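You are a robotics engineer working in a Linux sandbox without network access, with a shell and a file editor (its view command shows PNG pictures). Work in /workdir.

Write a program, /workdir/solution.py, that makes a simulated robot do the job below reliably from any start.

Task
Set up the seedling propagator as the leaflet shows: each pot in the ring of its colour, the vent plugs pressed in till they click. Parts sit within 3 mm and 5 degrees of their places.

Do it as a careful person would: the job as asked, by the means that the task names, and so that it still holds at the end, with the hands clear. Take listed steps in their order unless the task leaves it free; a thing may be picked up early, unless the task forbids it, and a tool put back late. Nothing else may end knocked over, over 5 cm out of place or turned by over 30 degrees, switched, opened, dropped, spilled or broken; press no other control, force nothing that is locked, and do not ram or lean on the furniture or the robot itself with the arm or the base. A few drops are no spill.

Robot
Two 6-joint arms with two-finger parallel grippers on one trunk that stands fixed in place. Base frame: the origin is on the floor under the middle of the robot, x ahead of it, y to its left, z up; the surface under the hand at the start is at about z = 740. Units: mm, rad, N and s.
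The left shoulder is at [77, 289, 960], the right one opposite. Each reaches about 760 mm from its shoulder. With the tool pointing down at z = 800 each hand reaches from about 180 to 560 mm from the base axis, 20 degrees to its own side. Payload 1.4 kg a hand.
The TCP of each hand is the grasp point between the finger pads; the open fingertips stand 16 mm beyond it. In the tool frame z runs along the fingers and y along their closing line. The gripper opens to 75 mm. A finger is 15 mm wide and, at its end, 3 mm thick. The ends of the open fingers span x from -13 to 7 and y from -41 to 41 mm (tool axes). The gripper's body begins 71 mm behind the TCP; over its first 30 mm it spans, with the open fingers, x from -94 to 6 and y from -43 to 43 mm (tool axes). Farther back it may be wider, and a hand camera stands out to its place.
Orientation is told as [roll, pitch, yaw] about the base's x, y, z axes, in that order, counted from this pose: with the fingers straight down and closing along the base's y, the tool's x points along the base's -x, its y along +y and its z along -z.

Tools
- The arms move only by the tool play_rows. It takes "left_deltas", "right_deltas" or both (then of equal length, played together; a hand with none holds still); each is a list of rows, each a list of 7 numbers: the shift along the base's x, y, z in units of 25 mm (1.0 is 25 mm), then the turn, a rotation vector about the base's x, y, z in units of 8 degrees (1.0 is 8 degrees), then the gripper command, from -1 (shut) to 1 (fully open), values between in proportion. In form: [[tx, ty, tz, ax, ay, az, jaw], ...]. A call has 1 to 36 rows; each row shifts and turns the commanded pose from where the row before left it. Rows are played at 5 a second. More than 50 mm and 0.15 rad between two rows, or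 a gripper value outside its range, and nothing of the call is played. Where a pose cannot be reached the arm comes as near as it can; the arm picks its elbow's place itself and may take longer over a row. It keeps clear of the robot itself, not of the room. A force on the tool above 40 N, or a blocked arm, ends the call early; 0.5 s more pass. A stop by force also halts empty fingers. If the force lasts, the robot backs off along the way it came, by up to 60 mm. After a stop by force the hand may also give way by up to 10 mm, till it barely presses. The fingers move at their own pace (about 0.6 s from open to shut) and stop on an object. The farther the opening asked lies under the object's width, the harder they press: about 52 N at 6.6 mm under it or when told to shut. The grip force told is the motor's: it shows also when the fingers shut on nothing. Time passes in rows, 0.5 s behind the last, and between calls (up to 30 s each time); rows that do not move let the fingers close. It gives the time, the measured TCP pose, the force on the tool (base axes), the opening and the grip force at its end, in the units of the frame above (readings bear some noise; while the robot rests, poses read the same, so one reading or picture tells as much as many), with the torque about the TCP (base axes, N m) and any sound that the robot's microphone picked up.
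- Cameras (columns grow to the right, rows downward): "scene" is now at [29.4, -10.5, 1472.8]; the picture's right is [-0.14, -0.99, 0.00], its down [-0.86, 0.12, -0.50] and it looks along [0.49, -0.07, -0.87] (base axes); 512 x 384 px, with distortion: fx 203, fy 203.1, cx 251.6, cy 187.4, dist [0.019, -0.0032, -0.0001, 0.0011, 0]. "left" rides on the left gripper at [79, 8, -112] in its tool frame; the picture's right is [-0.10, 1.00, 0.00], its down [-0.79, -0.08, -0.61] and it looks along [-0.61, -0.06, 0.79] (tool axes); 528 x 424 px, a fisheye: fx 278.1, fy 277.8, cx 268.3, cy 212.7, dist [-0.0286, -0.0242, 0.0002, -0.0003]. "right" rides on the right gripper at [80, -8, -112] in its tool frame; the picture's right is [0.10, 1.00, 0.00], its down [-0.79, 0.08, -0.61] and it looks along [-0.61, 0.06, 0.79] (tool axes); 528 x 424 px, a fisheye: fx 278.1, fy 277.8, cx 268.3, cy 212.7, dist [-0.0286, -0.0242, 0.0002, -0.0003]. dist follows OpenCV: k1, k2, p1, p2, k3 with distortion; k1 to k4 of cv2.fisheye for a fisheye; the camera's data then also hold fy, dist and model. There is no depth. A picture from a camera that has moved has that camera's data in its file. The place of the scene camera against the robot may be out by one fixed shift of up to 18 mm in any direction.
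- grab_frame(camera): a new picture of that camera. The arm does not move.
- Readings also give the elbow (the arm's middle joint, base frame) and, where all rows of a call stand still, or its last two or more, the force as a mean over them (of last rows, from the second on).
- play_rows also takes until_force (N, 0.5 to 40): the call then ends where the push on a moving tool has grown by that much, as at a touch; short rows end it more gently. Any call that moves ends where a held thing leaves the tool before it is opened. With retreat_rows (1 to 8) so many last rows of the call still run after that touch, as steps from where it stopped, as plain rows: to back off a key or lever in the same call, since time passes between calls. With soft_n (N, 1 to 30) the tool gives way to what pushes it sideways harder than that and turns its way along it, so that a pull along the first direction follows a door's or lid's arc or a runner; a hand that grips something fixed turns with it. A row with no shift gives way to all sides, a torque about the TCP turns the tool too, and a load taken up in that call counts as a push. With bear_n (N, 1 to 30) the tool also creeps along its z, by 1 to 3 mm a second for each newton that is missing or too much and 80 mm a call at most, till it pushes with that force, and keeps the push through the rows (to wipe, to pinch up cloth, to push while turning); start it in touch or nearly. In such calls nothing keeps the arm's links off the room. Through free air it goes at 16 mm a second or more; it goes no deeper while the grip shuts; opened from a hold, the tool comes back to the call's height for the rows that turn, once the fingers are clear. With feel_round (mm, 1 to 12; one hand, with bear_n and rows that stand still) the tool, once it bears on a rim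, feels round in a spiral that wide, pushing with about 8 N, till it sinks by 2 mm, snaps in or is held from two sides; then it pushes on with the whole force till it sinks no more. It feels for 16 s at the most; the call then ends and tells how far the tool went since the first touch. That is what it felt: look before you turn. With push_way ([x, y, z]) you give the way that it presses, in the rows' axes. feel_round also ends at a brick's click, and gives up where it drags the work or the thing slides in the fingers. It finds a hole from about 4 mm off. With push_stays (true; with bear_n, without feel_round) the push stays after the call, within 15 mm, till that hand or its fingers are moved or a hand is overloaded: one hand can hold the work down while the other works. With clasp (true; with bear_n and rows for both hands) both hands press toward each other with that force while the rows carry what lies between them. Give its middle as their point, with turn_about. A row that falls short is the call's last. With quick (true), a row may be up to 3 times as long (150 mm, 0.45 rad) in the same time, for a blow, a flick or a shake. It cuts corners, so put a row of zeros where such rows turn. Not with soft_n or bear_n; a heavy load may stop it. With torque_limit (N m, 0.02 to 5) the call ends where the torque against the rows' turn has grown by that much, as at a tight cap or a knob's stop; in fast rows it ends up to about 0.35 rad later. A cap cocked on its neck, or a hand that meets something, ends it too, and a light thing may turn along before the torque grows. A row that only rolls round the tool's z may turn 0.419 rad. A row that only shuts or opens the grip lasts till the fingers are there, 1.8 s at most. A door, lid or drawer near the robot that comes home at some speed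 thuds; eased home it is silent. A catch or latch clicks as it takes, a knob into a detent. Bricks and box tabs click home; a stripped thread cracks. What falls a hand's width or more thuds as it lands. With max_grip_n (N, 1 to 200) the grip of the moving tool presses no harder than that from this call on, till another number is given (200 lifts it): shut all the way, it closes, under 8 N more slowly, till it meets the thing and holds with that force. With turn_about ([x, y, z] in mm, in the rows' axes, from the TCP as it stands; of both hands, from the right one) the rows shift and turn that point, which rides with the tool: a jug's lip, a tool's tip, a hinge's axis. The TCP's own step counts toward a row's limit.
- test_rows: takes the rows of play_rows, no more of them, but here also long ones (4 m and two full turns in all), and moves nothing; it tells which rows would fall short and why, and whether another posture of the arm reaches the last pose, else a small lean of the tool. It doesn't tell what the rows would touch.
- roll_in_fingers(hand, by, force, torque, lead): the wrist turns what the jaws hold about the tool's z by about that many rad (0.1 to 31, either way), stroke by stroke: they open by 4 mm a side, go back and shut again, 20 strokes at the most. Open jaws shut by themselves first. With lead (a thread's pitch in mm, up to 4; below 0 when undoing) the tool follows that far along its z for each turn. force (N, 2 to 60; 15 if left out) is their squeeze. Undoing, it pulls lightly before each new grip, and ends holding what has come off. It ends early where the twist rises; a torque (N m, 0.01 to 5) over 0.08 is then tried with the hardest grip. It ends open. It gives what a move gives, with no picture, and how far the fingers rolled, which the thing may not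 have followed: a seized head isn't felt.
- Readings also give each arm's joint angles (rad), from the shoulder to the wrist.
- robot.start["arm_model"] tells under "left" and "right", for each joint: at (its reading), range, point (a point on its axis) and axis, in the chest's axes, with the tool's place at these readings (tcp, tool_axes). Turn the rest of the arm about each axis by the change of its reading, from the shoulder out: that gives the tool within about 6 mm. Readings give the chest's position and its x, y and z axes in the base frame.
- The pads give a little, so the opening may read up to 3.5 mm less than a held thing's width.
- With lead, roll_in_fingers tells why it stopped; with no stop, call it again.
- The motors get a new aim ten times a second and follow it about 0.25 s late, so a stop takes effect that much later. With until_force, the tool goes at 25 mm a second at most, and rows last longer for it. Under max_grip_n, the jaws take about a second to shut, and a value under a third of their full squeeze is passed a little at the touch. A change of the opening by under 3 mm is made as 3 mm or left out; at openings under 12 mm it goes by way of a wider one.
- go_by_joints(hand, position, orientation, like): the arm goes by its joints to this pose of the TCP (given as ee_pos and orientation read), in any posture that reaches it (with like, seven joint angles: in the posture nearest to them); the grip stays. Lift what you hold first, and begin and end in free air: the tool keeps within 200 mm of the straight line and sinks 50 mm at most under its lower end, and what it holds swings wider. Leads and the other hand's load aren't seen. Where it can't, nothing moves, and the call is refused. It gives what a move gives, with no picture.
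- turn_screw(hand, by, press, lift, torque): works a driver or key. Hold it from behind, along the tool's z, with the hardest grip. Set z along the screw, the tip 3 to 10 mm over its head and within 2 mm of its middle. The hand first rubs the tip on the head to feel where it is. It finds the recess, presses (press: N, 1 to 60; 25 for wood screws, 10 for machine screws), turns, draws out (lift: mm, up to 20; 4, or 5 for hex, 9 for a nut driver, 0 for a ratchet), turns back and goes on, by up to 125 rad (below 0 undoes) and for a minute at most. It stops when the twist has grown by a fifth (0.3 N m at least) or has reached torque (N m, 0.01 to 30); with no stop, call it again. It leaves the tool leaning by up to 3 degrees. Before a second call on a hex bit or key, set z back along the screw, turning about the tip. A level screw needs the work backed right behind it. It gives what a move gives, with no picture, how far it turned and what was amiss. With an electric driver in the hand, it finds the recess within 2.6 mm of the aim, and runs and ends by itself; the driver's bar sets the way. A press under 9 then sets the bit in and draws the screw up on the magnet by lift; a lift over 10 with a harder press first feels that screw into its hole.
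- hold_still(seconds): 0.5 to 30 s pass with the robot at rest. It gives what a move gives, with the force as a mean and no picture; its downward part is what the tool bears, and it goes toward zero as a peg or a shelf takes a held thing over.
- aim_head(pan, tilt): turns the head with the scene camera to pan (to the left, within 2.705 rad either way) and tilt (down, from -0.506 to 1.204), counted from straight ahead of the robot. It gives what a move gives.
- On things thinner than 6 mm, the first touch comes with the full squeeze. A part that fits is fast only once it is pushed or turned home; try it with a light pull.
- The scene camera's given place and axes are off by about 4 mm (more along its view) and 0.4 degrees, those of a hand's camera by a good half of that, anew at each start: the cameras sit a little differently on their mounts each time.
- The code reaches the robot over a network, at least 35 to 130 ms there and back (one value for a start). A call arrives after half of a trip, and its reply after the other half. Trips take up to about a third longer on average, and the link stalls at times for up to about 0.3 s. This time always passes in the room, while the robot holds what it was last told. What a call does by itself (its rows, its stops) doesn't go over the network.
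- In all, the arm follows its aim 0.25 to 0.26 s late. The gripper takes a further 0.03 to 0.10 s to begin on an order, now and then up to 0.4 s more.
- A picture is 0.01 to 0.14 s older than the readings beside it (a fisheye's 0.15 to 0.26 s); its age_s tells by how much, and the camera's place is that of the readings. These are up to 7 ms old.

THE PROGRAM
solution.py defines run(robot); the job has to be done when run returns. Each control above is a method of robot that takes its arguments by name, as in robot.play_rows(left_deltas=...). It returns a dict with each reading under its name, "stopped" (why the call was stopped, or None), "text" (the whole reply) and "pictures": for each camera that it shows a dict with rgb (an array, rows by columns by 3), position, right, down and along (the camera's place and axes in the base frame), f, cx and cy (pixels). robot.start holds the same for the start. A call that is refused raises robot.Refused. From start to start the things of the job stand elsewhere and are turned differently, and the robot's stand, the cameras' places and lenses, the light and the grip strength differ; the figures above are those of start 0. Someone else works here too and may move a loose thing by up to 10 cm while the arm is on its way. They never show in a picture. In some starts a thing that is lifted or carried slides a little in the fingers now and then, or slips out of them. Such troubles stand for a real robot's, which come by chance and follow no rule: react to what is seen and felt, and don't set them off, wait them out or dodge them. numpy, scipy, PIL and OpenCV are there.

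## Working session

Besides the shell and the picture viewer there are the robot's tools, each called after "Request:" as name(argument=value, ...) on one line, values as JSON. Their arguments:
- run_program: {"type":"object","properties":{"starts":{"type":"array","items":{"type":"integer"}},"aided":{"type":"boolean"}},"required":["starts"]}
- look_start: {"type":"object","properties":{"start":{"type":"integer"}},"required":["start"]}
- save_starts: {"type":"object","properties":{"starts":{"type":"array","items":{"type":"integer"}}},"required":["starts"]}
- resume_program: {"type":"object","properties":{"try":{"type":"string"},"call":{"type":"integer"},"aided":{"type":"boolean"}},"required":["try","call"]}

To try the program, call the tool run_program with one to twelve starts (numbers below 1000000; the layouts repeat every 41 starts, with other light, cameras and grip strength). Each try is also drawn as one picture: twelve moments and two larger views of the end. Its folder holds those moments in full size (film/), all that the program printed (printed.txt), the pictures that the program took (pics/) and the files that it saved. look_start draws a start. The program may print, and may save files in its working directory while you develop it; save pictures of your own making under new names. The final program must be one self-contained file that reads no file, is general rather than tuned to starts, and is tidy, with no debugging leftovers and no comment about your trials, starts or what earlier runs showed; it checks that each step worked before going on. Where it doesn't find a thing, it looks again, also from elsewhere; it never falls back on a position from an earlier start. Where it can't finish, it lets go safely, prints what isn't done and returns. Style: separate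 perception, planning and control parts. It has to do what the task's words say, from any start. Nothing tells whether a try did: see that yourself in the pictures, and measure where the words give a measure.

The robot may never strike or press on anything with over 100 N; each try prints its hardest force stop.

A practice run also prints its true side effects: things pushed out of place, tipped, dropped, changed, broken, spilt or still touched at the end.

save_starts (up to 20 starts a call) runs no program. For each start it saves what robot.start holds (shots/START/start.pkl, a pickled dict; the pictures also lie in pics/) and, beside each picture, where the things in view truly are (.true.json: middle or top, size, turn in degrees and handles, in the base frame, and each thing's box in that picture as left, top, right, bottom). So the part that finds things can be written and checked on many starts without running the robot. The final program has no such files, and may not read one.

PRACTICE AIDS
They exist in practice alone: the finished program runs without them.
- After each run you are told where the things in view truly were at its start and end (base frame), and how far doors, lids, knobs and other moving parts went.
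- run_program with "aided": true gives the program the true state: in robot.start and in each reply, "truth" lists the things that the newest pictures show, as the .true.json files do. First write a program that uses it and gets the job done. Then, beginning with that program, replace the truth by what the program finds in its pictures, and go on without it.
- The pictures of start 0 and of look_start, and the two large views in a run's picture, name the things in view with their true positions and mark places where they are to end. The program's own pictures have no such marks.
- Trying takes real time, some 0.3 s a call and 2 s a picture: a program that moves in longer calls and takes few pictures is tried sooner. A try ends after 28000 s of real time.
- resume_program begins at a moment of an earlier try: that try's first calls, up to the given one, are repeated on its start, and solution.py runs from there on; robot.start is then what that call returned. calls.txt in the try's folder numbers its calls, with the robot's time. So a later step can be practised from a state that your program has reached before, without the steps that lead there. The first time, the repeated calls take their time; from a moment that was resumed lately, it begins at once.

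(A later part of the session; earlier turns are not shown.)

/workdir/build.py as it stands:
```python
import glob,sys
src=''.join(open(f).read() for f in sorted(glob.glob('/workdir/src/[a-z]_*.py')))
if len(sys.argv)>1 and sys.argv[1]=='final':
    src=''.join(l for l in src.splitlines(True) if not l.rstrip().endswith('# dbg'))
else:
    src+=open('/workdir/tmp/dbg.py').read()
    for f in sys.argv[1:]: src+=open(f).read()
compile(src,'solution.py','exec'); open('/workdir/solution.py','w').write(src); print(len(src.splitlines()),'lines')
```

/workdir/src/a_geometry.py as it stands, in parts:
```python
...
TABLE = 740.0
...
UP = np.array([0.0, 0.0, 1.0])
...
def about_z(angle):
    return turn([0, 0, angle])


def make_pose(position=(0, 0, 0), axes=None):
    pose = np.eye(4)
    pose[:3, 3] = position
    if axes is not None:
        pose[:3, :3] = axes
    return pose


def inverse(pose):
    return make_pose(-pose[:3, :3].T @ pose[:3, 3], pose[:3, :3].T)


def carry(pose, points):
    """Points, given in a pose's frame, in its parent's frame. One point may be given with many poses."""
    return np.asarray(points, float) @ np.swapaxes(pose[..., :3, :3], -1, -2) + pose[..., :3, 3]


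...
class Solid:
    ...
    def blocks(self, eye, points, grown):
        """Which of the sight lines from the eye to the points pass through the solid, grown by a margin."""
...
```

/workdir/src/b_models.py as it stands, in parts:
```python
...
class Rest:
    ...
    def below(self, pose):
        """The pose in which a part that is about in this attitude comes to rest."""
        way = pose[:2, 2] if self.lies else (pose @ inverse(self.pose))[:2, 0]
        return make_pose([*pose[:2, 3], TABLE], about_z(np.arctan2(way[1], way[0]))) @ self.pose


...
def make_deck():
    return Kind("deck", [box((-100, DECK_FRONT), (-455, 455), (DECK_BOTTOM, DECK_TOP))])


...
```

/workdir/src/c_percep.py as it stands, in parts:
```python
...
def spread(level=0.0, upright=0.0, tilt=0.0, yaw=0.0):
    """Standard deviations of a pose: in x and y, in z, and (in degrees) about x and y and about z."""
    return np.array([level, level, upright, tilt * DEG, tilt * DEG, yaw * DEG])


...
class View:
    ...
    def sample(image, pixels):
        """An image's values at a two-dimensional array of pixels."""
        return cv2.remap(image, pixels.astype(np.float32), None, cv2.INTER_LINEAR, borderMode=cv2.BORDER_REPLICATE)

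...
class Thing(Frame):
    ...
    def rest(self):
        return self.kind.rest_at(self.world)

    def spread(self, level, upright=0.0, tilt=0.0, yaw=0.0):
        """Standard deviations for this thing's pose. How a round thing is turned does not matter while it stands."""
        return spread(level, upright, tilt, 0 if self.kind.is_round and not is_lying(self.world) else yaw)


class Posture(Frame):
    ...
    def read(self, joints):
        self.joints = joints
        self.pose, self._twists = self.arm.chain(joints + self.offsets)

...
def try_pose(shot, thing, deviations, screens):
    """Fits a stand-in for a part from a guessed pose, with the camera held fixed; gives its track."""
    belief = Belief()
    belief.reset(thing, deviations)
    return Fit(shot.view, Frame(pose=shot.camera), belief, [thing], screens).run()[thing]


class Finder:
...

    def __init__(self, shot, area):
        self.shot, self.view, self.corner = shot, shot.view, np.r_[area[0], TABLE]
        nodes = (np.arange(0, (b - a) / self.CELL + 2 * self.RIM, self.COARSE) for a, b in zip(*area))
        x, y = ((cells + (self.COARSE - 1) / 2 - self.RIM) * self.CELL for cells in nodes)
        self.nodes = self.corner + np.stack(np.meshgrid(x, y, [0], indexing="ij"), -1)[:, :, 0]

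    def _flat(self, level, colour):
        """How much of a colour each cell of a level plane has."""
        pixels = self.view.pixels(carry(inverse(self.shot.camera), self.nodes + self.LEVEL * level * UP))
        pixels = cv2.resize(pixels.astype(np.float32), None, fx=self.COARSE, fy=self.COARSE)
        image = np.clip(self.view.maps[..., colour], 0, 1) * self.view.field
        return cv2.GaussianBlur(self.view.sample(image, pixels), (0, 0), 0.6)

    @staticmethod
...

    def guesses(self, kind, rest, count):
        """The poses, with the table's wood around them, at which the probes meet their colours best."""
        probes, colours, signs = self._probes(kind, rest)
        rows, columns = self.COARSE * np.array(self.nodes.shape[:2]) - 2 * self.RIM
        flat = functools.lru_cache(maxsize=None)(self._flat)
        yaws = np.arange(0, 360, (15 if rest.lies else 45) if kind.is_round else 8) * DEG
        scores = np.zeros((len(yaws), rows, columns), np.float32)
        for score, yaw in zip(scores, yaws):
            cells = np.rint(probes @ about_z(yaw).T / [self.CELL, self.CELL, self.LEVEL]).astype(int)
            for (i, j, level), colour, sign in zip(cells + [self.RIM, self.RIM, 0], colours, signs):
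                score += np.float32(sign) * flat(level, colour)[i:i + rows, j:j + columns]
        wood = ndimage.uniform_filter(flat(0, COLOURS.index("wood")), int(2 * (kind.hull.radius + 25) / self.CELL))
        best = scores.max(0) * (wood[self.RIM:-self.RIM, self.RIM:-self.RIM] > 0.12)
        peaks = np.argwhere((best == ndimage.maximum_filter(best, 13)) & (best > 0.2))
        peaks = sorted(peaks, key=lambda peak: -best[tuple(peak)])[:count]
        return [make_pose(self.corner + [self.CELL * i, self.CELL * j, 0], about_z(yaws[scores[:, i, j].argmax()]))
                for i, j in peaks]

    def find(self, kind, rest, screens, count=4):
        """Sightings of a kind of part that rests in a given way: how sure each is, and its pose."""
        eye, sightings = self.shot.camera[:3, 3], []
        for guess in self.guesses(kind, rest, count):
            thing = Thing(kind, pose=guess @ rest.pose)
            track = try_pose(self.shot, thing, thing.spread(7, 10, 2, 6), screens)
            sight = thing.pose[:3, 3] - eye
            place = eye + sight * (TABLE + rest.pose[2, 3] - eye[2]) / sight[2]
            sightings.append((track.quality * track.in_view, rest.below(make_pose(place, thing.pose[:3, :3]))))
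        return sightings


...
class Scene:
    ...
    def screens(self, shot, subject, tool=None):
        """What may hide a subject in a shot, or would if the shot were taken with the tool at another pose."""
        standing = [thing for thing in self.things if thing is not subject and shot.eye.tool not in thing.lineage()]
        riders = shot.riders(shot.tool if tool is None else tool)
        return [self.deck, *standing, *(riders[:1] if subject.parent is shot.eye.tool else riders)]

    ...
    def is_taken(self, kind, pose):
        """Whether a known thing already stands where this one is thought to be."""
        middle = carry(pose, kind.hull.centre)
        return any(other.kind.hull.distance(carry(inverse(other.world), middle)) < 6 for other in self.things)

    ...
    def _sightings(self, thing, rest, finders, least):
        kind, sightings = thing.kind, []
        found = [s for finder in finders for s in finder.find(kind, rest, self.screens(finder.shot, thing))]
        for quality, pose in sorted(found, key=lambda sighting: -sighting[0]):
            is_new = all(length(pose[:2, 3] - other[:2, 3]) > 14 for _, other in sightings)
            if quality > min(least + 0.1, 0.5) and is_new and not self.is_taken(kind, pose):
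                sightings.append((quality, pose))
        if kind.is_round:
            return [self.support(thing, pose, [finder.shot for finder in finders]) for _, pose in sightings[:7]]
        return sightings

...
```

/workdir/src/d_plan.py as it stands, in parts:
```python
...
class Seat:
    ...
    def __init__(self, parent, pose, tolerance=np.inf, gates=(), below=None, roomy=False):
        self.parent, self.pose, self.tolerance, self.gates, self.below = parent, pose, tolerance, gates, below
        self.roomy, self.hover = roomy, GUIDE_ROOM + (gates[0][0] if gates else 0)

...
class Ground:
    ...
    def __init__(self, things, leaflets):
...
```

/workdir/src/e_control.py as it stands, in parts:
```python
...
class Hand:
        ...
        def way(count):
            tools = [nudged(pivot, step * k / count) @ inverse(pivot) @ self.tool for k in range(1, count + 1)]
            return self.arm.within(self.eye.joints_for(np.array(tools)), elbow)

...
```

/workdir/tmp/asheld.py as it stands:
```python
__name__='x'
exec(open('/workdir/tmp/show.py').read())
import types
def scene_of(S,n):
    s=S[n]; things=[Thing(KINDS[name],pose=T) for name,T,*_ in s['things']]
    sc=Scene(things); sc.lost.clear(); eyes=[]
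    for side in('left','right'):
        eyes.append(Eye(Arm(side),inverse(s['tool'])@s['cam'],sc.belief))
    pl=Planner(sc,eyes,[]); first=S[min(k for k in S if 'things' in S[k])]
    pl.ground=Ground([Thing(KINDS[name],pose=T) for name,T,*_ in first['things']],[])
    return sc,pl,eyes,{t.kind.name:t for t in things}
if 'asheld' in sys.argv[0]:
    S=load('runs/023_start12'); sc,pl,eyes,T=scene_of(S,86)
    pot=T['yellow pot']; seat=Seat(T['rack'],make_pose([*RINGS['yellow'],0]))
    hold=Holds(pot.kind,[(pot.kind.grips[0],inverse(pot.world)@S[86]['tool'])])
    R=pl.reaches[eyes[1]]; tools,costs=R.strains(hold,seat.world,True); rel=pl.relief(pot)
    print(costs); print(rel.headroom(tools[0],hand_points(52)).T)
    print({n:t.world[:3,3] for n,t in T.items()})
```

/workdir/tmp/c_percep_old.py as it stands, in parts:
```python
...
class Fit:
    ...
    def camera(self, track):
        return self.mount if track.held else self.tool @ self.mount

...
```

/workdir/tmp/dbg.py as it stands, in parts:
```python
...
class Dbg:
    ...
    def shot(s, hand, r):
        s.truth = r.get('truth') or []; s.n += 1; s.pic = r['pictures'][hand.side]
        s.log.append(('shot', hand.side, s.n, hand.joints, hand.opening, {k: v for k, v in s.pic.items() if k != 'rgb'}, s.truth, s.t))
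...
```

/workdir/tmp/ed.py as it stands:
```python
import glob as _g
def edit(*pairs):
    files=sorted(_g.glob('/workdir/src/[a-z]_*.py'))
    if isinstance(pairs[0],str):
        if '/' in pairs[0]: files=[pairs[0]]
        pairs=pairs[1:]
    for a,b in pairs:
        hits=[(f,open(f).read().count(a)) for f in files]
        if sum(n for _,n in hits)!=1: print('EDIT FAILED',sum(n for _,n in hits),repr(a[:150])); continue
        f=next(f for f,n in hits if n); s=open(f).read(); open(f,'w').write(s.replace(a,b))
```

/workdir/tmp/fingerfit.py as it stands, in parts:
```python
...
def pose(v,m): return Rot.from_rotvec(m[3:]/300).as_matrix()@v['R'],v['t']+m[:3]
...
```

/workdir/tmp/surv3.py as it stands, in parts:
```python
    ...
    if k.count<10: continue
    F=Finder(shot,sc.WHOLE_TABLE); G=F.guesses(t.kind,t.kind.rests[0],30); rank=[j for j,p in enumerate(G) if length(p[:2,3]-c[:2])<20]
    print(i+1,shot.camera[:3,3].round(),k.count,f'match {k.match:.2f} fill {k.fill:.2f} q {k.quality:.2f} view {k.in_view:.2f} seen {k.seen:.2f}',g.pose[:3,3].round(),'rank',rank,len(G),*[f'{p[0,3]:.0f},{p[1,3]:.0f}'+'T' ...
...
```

```bash
cd /workdir; export OMP_NUM_THREADS=1 OPENBLAS_NUM_THREADS=1; cat > tmp/e.py <<'EOF'
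exec(open('tmp/ed.py').read())
edit(
('''    def __init__(self, shot, area):
        self.shot, self.view, self.corner = shot, shot.view, np.r_[area[0], TABLE]
''','''    def __init__(self, shot, area):
        self.shot, self.view, self.corner, self.deck = shot, shot.view, np.r_[area[0], TABLE], make_deck().hull
'''),
('''        """How much of a colour each cell of a level plane has."""
        pixels = self.view.pixels(carry(inverse(self.shot.camera), self.nodes + self.LEVEL * level * UP))
        pixels = cv2.resize(pixels.astype(np.float32), None, fx=self.COARSE, fy=self.COARSE)
        image = np.clip(self.view.maps[..., colour], 0, 1) * self.view.field
        return cv2.GaussianBlur(self.view.sample(image, pixels), (0, 0), 0.6)
''','''        """How much of a colour each cell of a level plane has, unless the deck hides it."""
        nodes = self.nodes + self.LEVEL * level * UP
        hidden = self.deck.blocks(self.shot.camera[:3, 3], nodes.reshape(-1, 3), 3).reshape(nodes.shape[:2])
        pixels, shown = (cv2.resize(np.float32(grid), None, fx=self.COARSE, fy=self.COARSE)
                         for grid in (self.view.pixels(carry(inverse(self.shot.camera), nodes)), ~hidden))
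        image = np.clip(self.view.maps[..., colour], 0, 1) * self.view.field
        return cv2.GaussianBlur(self.view.sample(image, pixels) * shown, (0, 0), 0.6)
'''),
('''    def guesses(self, kind, rest, count):
        """The poses, with the table's wood around them, at which the probes meet their colours best."""''',
'''    def guesses(self, kind, rest):
        """Yields the poses, with the table's wood around them, at which the probes meet their colours, best first."""'''),
('''        peaks = sorted(peaks, key=lambda peak: -best[tuple(peak)])[:count]
        return [make_pose(self.corner + [self.CELL * i, self.CELL * j, 0], about_z(yaws[scores[:, i, j].argmax()]))
                for i, j in peaks]

    def find(self, kind, rest, screens, count=4):
        """Sightings of a kind of part that rests in a given way: how sure each is, and its pose."""
        eye, sightings = self.shot.camera[:3, 3], []
        for guess in self.guesses(kind, rest, count):
            thing = Thing(kind, pose=guess @ rest.pose)
            track = try_pose(self.shot, thing, thing.spread(7, 10, 2, 6), screens)
            sight = thing.pose[:3, 3] - eye
            place = eye + sight * (TABLE + rest.pose[2, 3] - eye[2]) / sight[2]
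            sightings.append((track.quality * track.in_view, rest.below(make_pose(place, thing.pose[:3, :3]))))
        return sightings
''','''        for i, j in sorted(peaks, key=lambda peak: -best[tuple(peak)]):
            place = self.corner + [self.CELL * i, self.CELL * j, 0]
            yield make_pose(place, about_z(yaws[scores[:, i, j].argmax()])) @ rest.pose

    def sighting(self, kind, rest, guess, screens):
        """How sure it is that a kind of part rests near a guessed pose, and in which pose."""
        eye, thing = self.shot.camera[:3, 3], Thing(kind, pose=guess)
        track = try_pose(self.shot, thing, thing.spread(7, 10, 2, 6), screens)
        sight = thing.pose[:3, 3] - eye
        place = eye + sight * (TABLE + rest.pose[2, 3] - eye[2]) / sight[2]
        return track.quality * track.in_view, rest.below(make_pose(place, thing.pose[:3, :3]))
'''),
('''        kind, sightings = thing.kind, []
        found = [s for finder in finders for s in finder.find(kind, rest, self.screens(finder.shot, thing))]
''','''        """Distinct sightings of a thing that rests in a given way. A less strict search also tries more guesses."""
        kind, found, sightings = thing.kind, [], []
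        for finder in finders:
            guesses = (guess for guess in finder.guesses(kind, rest) if not self.is_taken(kind, guess))
            found += [finder.sighting(kind, rest, guess, self.screens(finder.shot, thing))
                      for guess in itertools.islice(guesses, 5 if least >= 0.5 else 12)]
'''))
EOF
python tmp/e.py; python build.py; sed -i "s/G=F.guesses(t.kind,t.kind.rests\[0\],30)/G=[g for g in F.guesses(t.kind,t.kind.rests[0]) if not sc.is_taken(t.kind,g)]/" tmp/surv3.py; python tmp/surv3.py 047_start34 24 "white pot";  python tmp/surv3.py 047_start75 10 "white pot"
```

```text
2370 lines
4 [ 149.  145. 1094.] 12 match 0.35 fill 0.43 q 0.22 view 0.42 seen 0.60 [ 178. -368.  740.] rank [] 36 284,310 725,-167 620,61 755,-26 581,-35 545,424 254,421 671,-146 302,-563 455,418 257,-491 749,-125
9 [ 153. -142. 1099.] 19 match 0.69 fill 0.62 q 0.69 view 0.74 seen 0.66 [ 178. -372.  742.] rank [1] 30 551,418 179,-368 404,-563 251,427 284,286 689,-11 713,64 362,-536 341,-527 218,460 614,73 614,-176
10 [ 148. -434. 1115.] 27 match 0.88 fill 0.89 q 0.88 view 0.93 seen 0.71 [ 178. -370.  743.] rank [9] 37 629,-560 668,-278 668,-335 365,-566 788,-254 725,-266 668,37 740,-338 527,-725 182,-374 791,-338 299,-563
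15 [ 282.  142. 1047.] 22 match 0.23 fill 0.23 q 0.04 view 0.94 seen 1.00 [ 178. -368.  740.] rank [] 20 155,-557 599,61 665,-209 500,-503 641,7 377,-662 533,-491 674,58 590,-452 755,58 701,-23 308,-467
23 [ 231. -274. 1080.] 41 match 0.62 fill 0.72 q 0.62 view 1.00 seen 1.00 [ 175. -372.  746.] rank [1] 28 536,-566 176,-374 224,-569 575,88 806,475 539,136 665,337 575,-371 665,-242 470,154 179,-569 509,331
24 [ 148. -435. 1116.] 28 match 1.00 fill 0.85 q 1.00 view 0.93 seen 0.70 [ 178. -371.  743.] rank [12] 30 671,-275 632,-560 671,-335 368,-566 725,-266 791,-251 668,40 533,-728 266,-563 698,61 320,-563 161,-563
support 0.5953553108902462
4 [ 152.  144. 1096.] 12 match 0.75 fill 0.57 q 0.70 view 0.41 seen 0.57 [ 179. -371.  750.] rank [] 28 284,310 581,-35 617,61 293,-374 668,415 548,424 686,-149 305,-560 254,421 458,418 260,-491 449,-284
9 [ 154. -141. 1098.] 19 match 0.71 fill 0.73 q 0.71 view 0.74 seen 0.66 [ 181. -373.  740.] rank [] 23 254,421 281,286 395,-563 554,418 704,61 683,-5 353,-533 671,-188 614,73 785,-449 608,-173 605,400
10 [ 152. -437. 1114.] 29 match 1.00 fill 0.86 q 1.00 view 0.96 seen 0.74 [ 179. -372.  743.] rank [] 29 668,-335 614,-557 722,-263 656,37 677,-272 365,-563 782,-248 254,-563 293,-563 317,-563 194,-563 785,-338
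support 0.7042313111059344
```

```bash
cd /workdir && ls src tmp | head -100 && wc -l src/*.py && grep -n "class \|^def " src/c_percep.py
```

```text
src:
a_geometry.py
b_models.py
c_percep.py
d_plan.py
e_control.py

tmp:
G.json
G2.json
R
armerr.py
armerr2.py
asheld.py
band.py
base.py
bcmp.py
bench.py
bias.py
bias2.py
c_percep_old.py
corner.py
cover.py
creep.py
dbg.py
deck_lie.py
deck_up.py
dettest.py
dev.py
dimfit.py
domebias2.py
drift.py
e.py
ed.py
exp1.py
exp2.py
exp3.py
exp_hand.py
exp_osc.py
exp_rack.py
exp_see.py
exp_skew.py
exp_top.py
f0.txt
f0_044.txt
f0_prev.txt
f1.txt
f1_044.txt
f1_prev.txt
f_old.txt
fake.py
fake_lie.py
fake_lie2.py
fake_top.py
fakeall.out
fakeall.sh
final.py
fing.py
finger.pkl
fingerfit.py
geo.py
geomfit.py
geomfit2.py
hist.py
jcheck.py
kin.py
kinds_dev.py
kp.py
lagfit.py
late.py
layouts.pkl
links.py
m.png
m1.png
m2.png
m3.png
mont.py
near.py
o.py
o1.txt
o2.txt
osc.py
peck.py
pecks.py
plantest.py
plays.py
plot.py
plot2.py
potbias.py
potbias2.py
potstat.py
pottray.py
pottray2.py
pts.py
puts.pkl
puts.py
q.py
r0.txt
r1.txt
rackbias.py
   195 src/a_geometry.py
   298 src/b_models.py
   714 src/c_percep.py
   450 src/d_plan.py
   670 src/e_control.py
  2327 total
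16:def spread(level=0.0, upright=0.0, tilt=0.0, yaw=0.0):
28:class View:
89:class HeadView(View):
100:def camera_pose(picture):
105:def find_leaflets(picture):
129:class Frame:
155:class Thing(Frame):
173:class Posture(Frame):
192:class Belief:
231:class Track:
296:class Fit:
398:def try_pose(shot, thing, deviations, screens):
405:class Finder:
462:class Eye:
502:def squeezed(thing, hold, tool):
511:def slid(pose, angle, way):
516:class Shot:
531:class Scene:
```

```bash
cd /workdir && cat tmp/surv3.py && cat tmp/surv.py && diff tmp/src_044/c_percep.py src/c_percep.py
```

```text
# replays the first N survey shots of a run; shows how the true white pot scores in each
import sys; run_,N,name=sys.argv[1],int(sys.argv[2]),sys.argv[3]; sys.argv=sys.argv[:1]
exec(open('/workdir/tmp/asheld.py').read().split("if 'asheld'")[0])
DBG=types.SimpleNamespace(note=lambda *a:None)
order=['tray','rack','dome','yellow pot','blue pot','orange pot','float','plug','plug','white pot','tube']
d='runs/'+run_; S=load(d)
things=[Thing(KINDS[k]) for k in order]; sc=Scene(things); shots=[]; eyes={}; TR=[]
for n in range(1,N+1):
    s=S[n]; a=s['side']; TR+=s['truth']
    if a not in eyes: eyes[a]=Eye(Arm(a),inverse(Arm(a).forward(s['joints']))@camera_pose(s['pic']),sc.belief)
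    eyes[a].posture.read(s['joints']); shots.append(Shot(eyes[a],dict(s['pic'],rgb=cv2.imread(s['file'])[...,::-1]),s['opening'],None)); sc.calibrate(shots[-1])
sc.survey(shots[:10],0.5)
for s in shots[10:]: sc.observe(s)
t=[t for t in things if t.kind.name==name][0]; c=[x['centre'] for x in TR if NAMES.get(x['name'])==name][0]; pose=make_pose([*c[:2],TABLE]); ims=[]
for i,shot in enumerate(shots):
    g=Thing(t.kind,pose=pose); k=try_pose(shot,g,g.spread(7,10,2,6),sc.screens(shot,t))
    if k.count<10: continue
    F=Finder(shot,sc.WHOLE_TABLE); G=[g for g in F.guesses(t.kind,t.kind.rests[0]) if not sc.is_taken(t.kind,g)]; rank=[j for j,p in enumerate(G) if length(p[:2,3]-c[:2])<20]
    print(i+1,shot.camera[:3,3].round(),k.count,f'match {k.match:.2f} fill {k.fill:.2f} q {k.quality:.2f} view {k.in_view:.2f} seen {k.seen:.2f}',g.pose[:3,3].round(),'rank',rank,len(G),*[f'{p[0,3]:.0f},{p[1,3]:.0f}'+'T'*sc.is_taken(t.kind,p) for p in G[:12]])
    u=shot.view.pixels(carry(inverse(shot.camera),g.middle)); ims.append(dots(shot.view.rgb,[(shot.view.pixels(carry(inverse(shot.camera)@g.world,k.points)),(0,0,255))],4,(u[0]-40,u[1]-40,u[0]+40,u[1]+40)))
    ims.append(dots(np.repeat(np.clip(shot.view.maps[...,6:7],0,1),3,-1)*255,[],4,(u[0]-40,u[1]-40,u[0]+40,u[1]+40)))
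print('support',sc.support(t,pose,shots)[0]); mont(ims,4)
# replays the first survey of logged runs: margins of true and false sightings
exec(open('/workdir/tmp/asheld.py').read().split("if 'asheld'")[0])
DBG=types.SimpleNamespace(note=lambda *a:None)
_s=Scene._sightings
def sightings(self,thing,rest,finders):
    r=_s(self,thing,rest,finders); SUP[thing]=r; return r
Scene._sightings=sightings
order=['tray','rack','dome','yellow pot','blue pot','orange pot','float','plug','plug','white pot','tube']
for d in sys.argv[1:]:
    d=d if '/' in d else 'runs/'+d; S=load(d); st=pickle.load(open(f"/workdir/shots/{int(d.split('start')[1])%41}/start.pkl",'rb')); SUP={}
    things=[Thing(KINDS[k]) for k in order]; sc=Scene(things); shots=[]; eyes={}; TR=[]
    for n in range(1,11):
        s=S[n]; a=s['side']; TR+=s['truth']
        if a not in eyes: eyes[a]=Eye(Arm(a),inverse(Arm(a).forward(s['joints']))@camera_pose(s['pic']),sc.belief)
        eyes[a].posture.read(s['joints']); shots.append(Shot(eyes[a],dict(s['pic'],rgb=cv2.imread(s['file'])[...,::-1]),s['opening'],None)); sc.calibrate(shots[-1])
    sc.survey(shots,0.5); out=[]
    for t in things:
        dist=lambda p:min([length(p[:2,3]-x['centre'][:2]) for x in TR if NAMES.get(x['name'])==t.kind.name] or [999])
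        good=max([q for q,p in SUP[t] if dist(p)<16],default=0); bad=max([q for q,p in SUP[t] if dist(p)>=16],default=0)
        if good<0.68 or bad>good-0.25 or t in sc.lost or dist(t.pose)>7: out.append(f"{t.kind.name}:{good:.2f}/{bad:.2f}"+('LOST' if t in sc.lost else f' d{dist(t.pose):.0f}'))
    print(d.split('/')[-1],*out,'doubted:'+','.join(t.kind.name for t in sc.doubted) if sc.doubted else '',flush=True)
410c410
<         self.shot, self.view, self.corner = shot, shot.view, np.r_[area[0], TABLE]
---
>         self.shot, self.view, self.corner, self.deck = shot, shot.view, np.r_[area[0], TABLE], make_deck().hull
416,418c416,420
<         """How much of a colour each cell of a level plane has."""
<         pixels = self.view.pixels(carry(inverse(self.shot.camera), self.nodes + self.LEVEL * level * UP))
<         pixels = cv2.resize(pixels.astype(np.float32), None, fx=self.COARSE, fy=self.COARSE)
---
>         """How much of a colour each cell of a level plane has, unless the deck hides it."""
>         nodes = self.nodes + self.LEVEL * level * UP
>         hidden = self.deck.blocks(self.shot.camera[:3, 3], nodes.reshape(-1, 3), 3).reshape(nodes.shape[:2])
>         pixels, shown = (cv2.resize(np.float32(grid), None, fx=self.COARSE, fy=self.COARSE)
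>                          for grid in (self.view.pixels(carry(inverse(self.shot.camera), nodes)), ~hidden))
420c422
<         return cv2.GaussianBlur(self.view.sample(image, pixels), (0, 0), 0.6)
---
>         return cv2.GaussianBlur(self.view.sample(image, pixels) * shown, (0, 0), 0.6)
433,434c435,436
<     def guesses(self, kind, rest, count):
<         """The poses, with the table's wood around them, at which the probes meet their colours best."""
---
>     def guesses(self, kind, rest):
>         """Yields the poses, with the table's wood around them, at which the probes meet their colours, best first."""
447,460c449,459
<         peaks = sorted(peaks, key=lambda peak: -best[tuple(peak)])[:count]
<         return [make_pose(self.corner + [self.CELL * i, self.CELL * j, 0], about_z(yaws[scores[:, i, j].argmax()]))
<                 for i, j in peaks]
< 
<     def find(self, kind, rest, screens, count=4):
<         """Sightings of a kind of part that rests in a given way: how sure each is, and its pose."""
<         eye, sightings = self.shot.camera[:3, 3], []
<         for guess in self.guesses(kind, rest, count):
<             thing = Thing(kind, pose=guess @ rest.pose)
<             track = try_pose(self.shot, thing, thing.spread(7, 10, 2, 6), screens)
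<             sight = thing.pose[:3, 3] - eye
<             place = eye + sight * (TABLE + rest.pose[2, 3] - eye[2]) / sight[2]
<             sightings.append((track.quality * track.in_view, rest.below(make_pose(place, thing.pose[:3, :3]))))
<         return sightings
---
>         for i, j in sorted(peaks, key=lambda peak: -best[tuple(peak)]):
>             place = self.corner + [self.CELL * i, self.CELL * j, 0]
>             yield make_pose(place, about_z(yaws[scores[:, i, j].argmax()])) @ rest.pose
> 
>     def sighting(self, kind, rest, guess, screens):
>         """How sure it is that a kind of part rests near a guessed pose, and in which pose."""
>         eye, thing = self.shot.camera[:3, 3], Thing(kind, pose=guess)
>         track = try_pose(self.shot, thing, thing.spread(7, 10, 2, 6), screens)
>         sight = thing.pose[:3, 3] - eye
>         place = eye + sight * (TABLE + rest.pose[2, 3] - eye[2]) / sight[2]
>         return track.quality * track.in_view, rest.below(make_pose(place, thing.pose[:3, :3]))
537c536
<     WHOLE_TABLE = np.array([[170, -740], [850, 580]])
---
>     WHOLE_TABLE = np.array([[146, -740], [850, 580]])
681,682c680,685
<         kind, sightings = thing.kind, []
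<         found = [s for finder in finders for s in finder.find(kind, rest, self.screens(finder.shot, thing))]
---
>         """Distinct sightings of a thing that rests in a given way. A less strict search also tries more guesses."""
>         kind, found, sightings = thing.kind, [], []
>         for finder in finders:
>             guesses = (guess for guess in finder.guesses(kind, rest) if not self.is_taken(kind, guess))
>             found += [finder.sighting(kind, rest, guess, self.screens(finder.shot, thing))
>                       for guess in itertools.islice(guesses, 5 if least >= 0.5 else 12)]
```

```bash
cd /workdir && sed -n 1,130p src/c_percep.py
```

```text
# ======================================================================================================================
# Perception
# ======================================================================================================================

WOOD_CHROMA = np.array([0.13, -0.17])
# For the first six COLOURS, seen from the wood's chroma: hue (degrees), its half width, least and full strength.
HUES = [(192, 27, 0.14, 0.36), (135, 25, 0.27, 0.45), (277, 20, 0.12, 0.35), (326, 24, 0.10, 0.30),
        (339, 17, 0.20, 0.50), (4, 15, 0.18, 0.45)]
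# Through the dome only these colours show, as a faint tint.
VEILED = [COLOURS.index(colour) for colour in ("blue", "yellow", "orange", "coral")]
TINTS = np.array([[np.cos(hue * DEG), np.sin(hue * DEG)] for hue, *_ in HUES]) / 0.14


def spread(level=0.0, upright=0.0, tilt=0.0, yaw=0.0):
    """Standard deviations of a pose: in x and y, in z, and (in degrees) about x and y and about z."""
    return np.array([level, level, upright, tilt * DEG, tilt * DEG, yaw * DEG])


# How a part may lie off in the fingers (in the tool's axes) when they have just closed, how it may slide there, and
# how it may turn there when it catches on something.
IN_HAND = np.array([0.8, 0.5, 0.8, 0.6 * DEG, 1.5 * DEG, 0.6 * DEG])
SLIDING = np.array([0.7, 0.1, 0.7, 0.2 * DEG, 1.2 * DEG, 0.2 * DEG])
TURNING = np.array([0, 0, 0, 0, 3 * DEG, 0])


class View:
    """A picture of a hand's fisheye camera, with one map for each colour that the parts have."""

    def __init__(self, picture, camera):
        self.rgb = picture["rgb"].astype(np.float32)
        self.size = np.array(self.rgb.shape[1::-1])
        self.focal = np.array([picture["f"], picture["fy"]])
        self.middle = np.array([picture["cx"], picture["cy"]])
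        self.dist = np.r_[1, picture["dist"]]
        self.field = self.shows(np.indices(self.size).T)
        self.chroma, light = self._against_wood(camera)
        self.maps = self._colour_maps(self.chroma, light)

    def pixels(self, local):
        """The pixels of points given in the camera's own frame."""
        radius = np.hypot(local[..., 0], local[..., 1]) + 1e-9
        angle = np.minimum(np.arctan2(radius, local[..., 2]), 1.4)
        bent = angle * np.polyval(self.dist[::-1], angle ** 2)
        return local[..., :2] * (bent / radius)[..., None] * self.focal + self.middle

    def shows(self, pixels):
        return ((pixels > 4) & (pixels < self.size - 5)).all(-1) & (length(pixels - self.middle) < 0.93 * self.focal[0])

    @staticmethod
    def sample(image, pixels):
        """An image's values at a two-dimensional array of pixels."""
        return cv2.remap(image, pixels.astype(np.float32), None, cv2.INTER_LINEAR, borderMode=cv2.BORDER_REPLICATE)

    def lookup(self, pixels, colours, veiled):
        """How much of its own colour each pixel has."""
        column, row = np.moveaxis(np.clip(np.rint(pixels), 0, self.size - 1).astype(int), -1, 0)
        values = self.maps[row, column, colours]
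        if veiled.any():
            values = np.where(veiled, (self.chroma[row, column] * TINTS[colours * veiled]).sum(-1), values)
        return values

    def _against_wood(self, camera):
        """Chroma and brightness, counted from those of the table's wood to be rid of the camera's colour cast."""
        logs = np.log(cv2.GaussianBlur(self.rgb, (0, 0), 0.7) + 12)
        chroma, light = logs[..., [0, 2]] - logs[..., 1:2], logs.mean(-1)
        table = np.moveaxis(np.mgrid[200:760:8, -560:480:8, TABLE:TABLE + 1], 0, -1)[:, :, 0]
        spots = self.pixels(carry(inverse(camera), table))
        tones, lights = (self.sample(image, spots)[self.shows(spots)] for image in (chroma, light))
        wood, level = WOOD_CHROMA, np.median(light)
        for reach in (0.15, 0.1, 0.07):
            alike = (length(tones - wood) < reach) & (lights > 4.1)
            if alike.sum() > 20:
                wood, level = np.median(tones[alike], 0), np.median(lights[alike])
        return chroma - wood.astype(np.float32), light - np.float32(level)

    @staticmethod
    def _colour_maps(away, light):
        hue, strength = np.arctan2(away[..., 1], away[..., 0]) / np.float32(DEG), length(away)
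        maps = [ramp(strength, low, high) * ramp(np.abs((hue - middle + 180) % 360 - 180), width + 6, width - 6)
                for middle, width, low, high in HUES]
        neutral = ramp(away @ np.float32([-0.6, 0.8]), 0.03, 0.15) * ramp(length(away + WOOD_CHROMA), 0.28, 0.16)
        pale = neutral * ramp(light, -0.75, -0.45)
        maps += [pale, 0.6 * pale + light, light / 0.6, -light / 0.6, ramp(strength, 0.15, 0.09)]
        return np.stack(maps, -1).astype(np.float32)


class HeadView(View):
    """A picture of the head's camera, which has an ordinary lens."""

    def pixels(self, local):
        flat = np.clip(local[..., :2] / np.maximum(local[..., 2:], 1), -1.7, 1.7)
        return flat * np.polyval(self.dist[2::-1], (flat ** 2).sum(-1))[..., None] * self.focal + self.middle

    def shows(self, pixels):
        return ((pixels > 1) & (pixels < self.size - 2)).all(-1)


def camera_pose(picture):
    axes = np.array([picture["right"], picture["down"], picture["along"]], float).T
    return make_pose(picture["position"], turn(turn_vector(axes)))


def find_leaflets(picture):
    """The poses of the leaflets' feet, from the paper's lower and side edges in a picture of the head's camera."""
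    camera = camera_pose(picture)
    view = HeadView(picture, camera)
    paper = cv2.GaussianBlur(np.clip(view.maps[..., COLOURS.index("white")], 0, 1), (0, 0), 0.6)
    probes = []
    for inset in (7, -12):
        edge = [(inset, y) for y in np.linspace(-195, 195, 14)]
        edge += [(up, side * (LEAFLET_HALF - inset)) for up in np.linspace(20, 140, 7) for side in (1, -1)]
        probes += [(up * np.sin(LEAFLET_LEAN), y, up * np.cos(LEAFLET_LEAN)) for up, y in edge]
    feet = np.moveaxis(np.mgrid[500:960:6, -700:900:8, TABLE:TABLE + 1], 0, -1).reshape(-1, 1, 3)
    yaws, scores = np.arange(-20, 21, 2) * DEG, []
    for yaw in yaws:
        values = view.sample(paper, view.pixels(carry(inverse(camera), feet + probes @ about_z(yaw).T)))
        inside, outside = np.split(values, 2, axis=1)
        scores.append((inside - outside).mean(1))
    best, found = np.max(scores, 0), []
    while best.max() > 0.42:
        k = np.argmax(best)
        found.append(make_pose(feet[k, 0], about_z(yaws[np.argmax(np.array(scores)[:, k])])))
        best[np.abs(feet[:, 0, 1] - feet[k, 0, 1]) < 2 * LEAFLET_HALF] = 0
    return found


class Frame:
    """A pose relative to a parent frame, or to the base if it has none."""
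```

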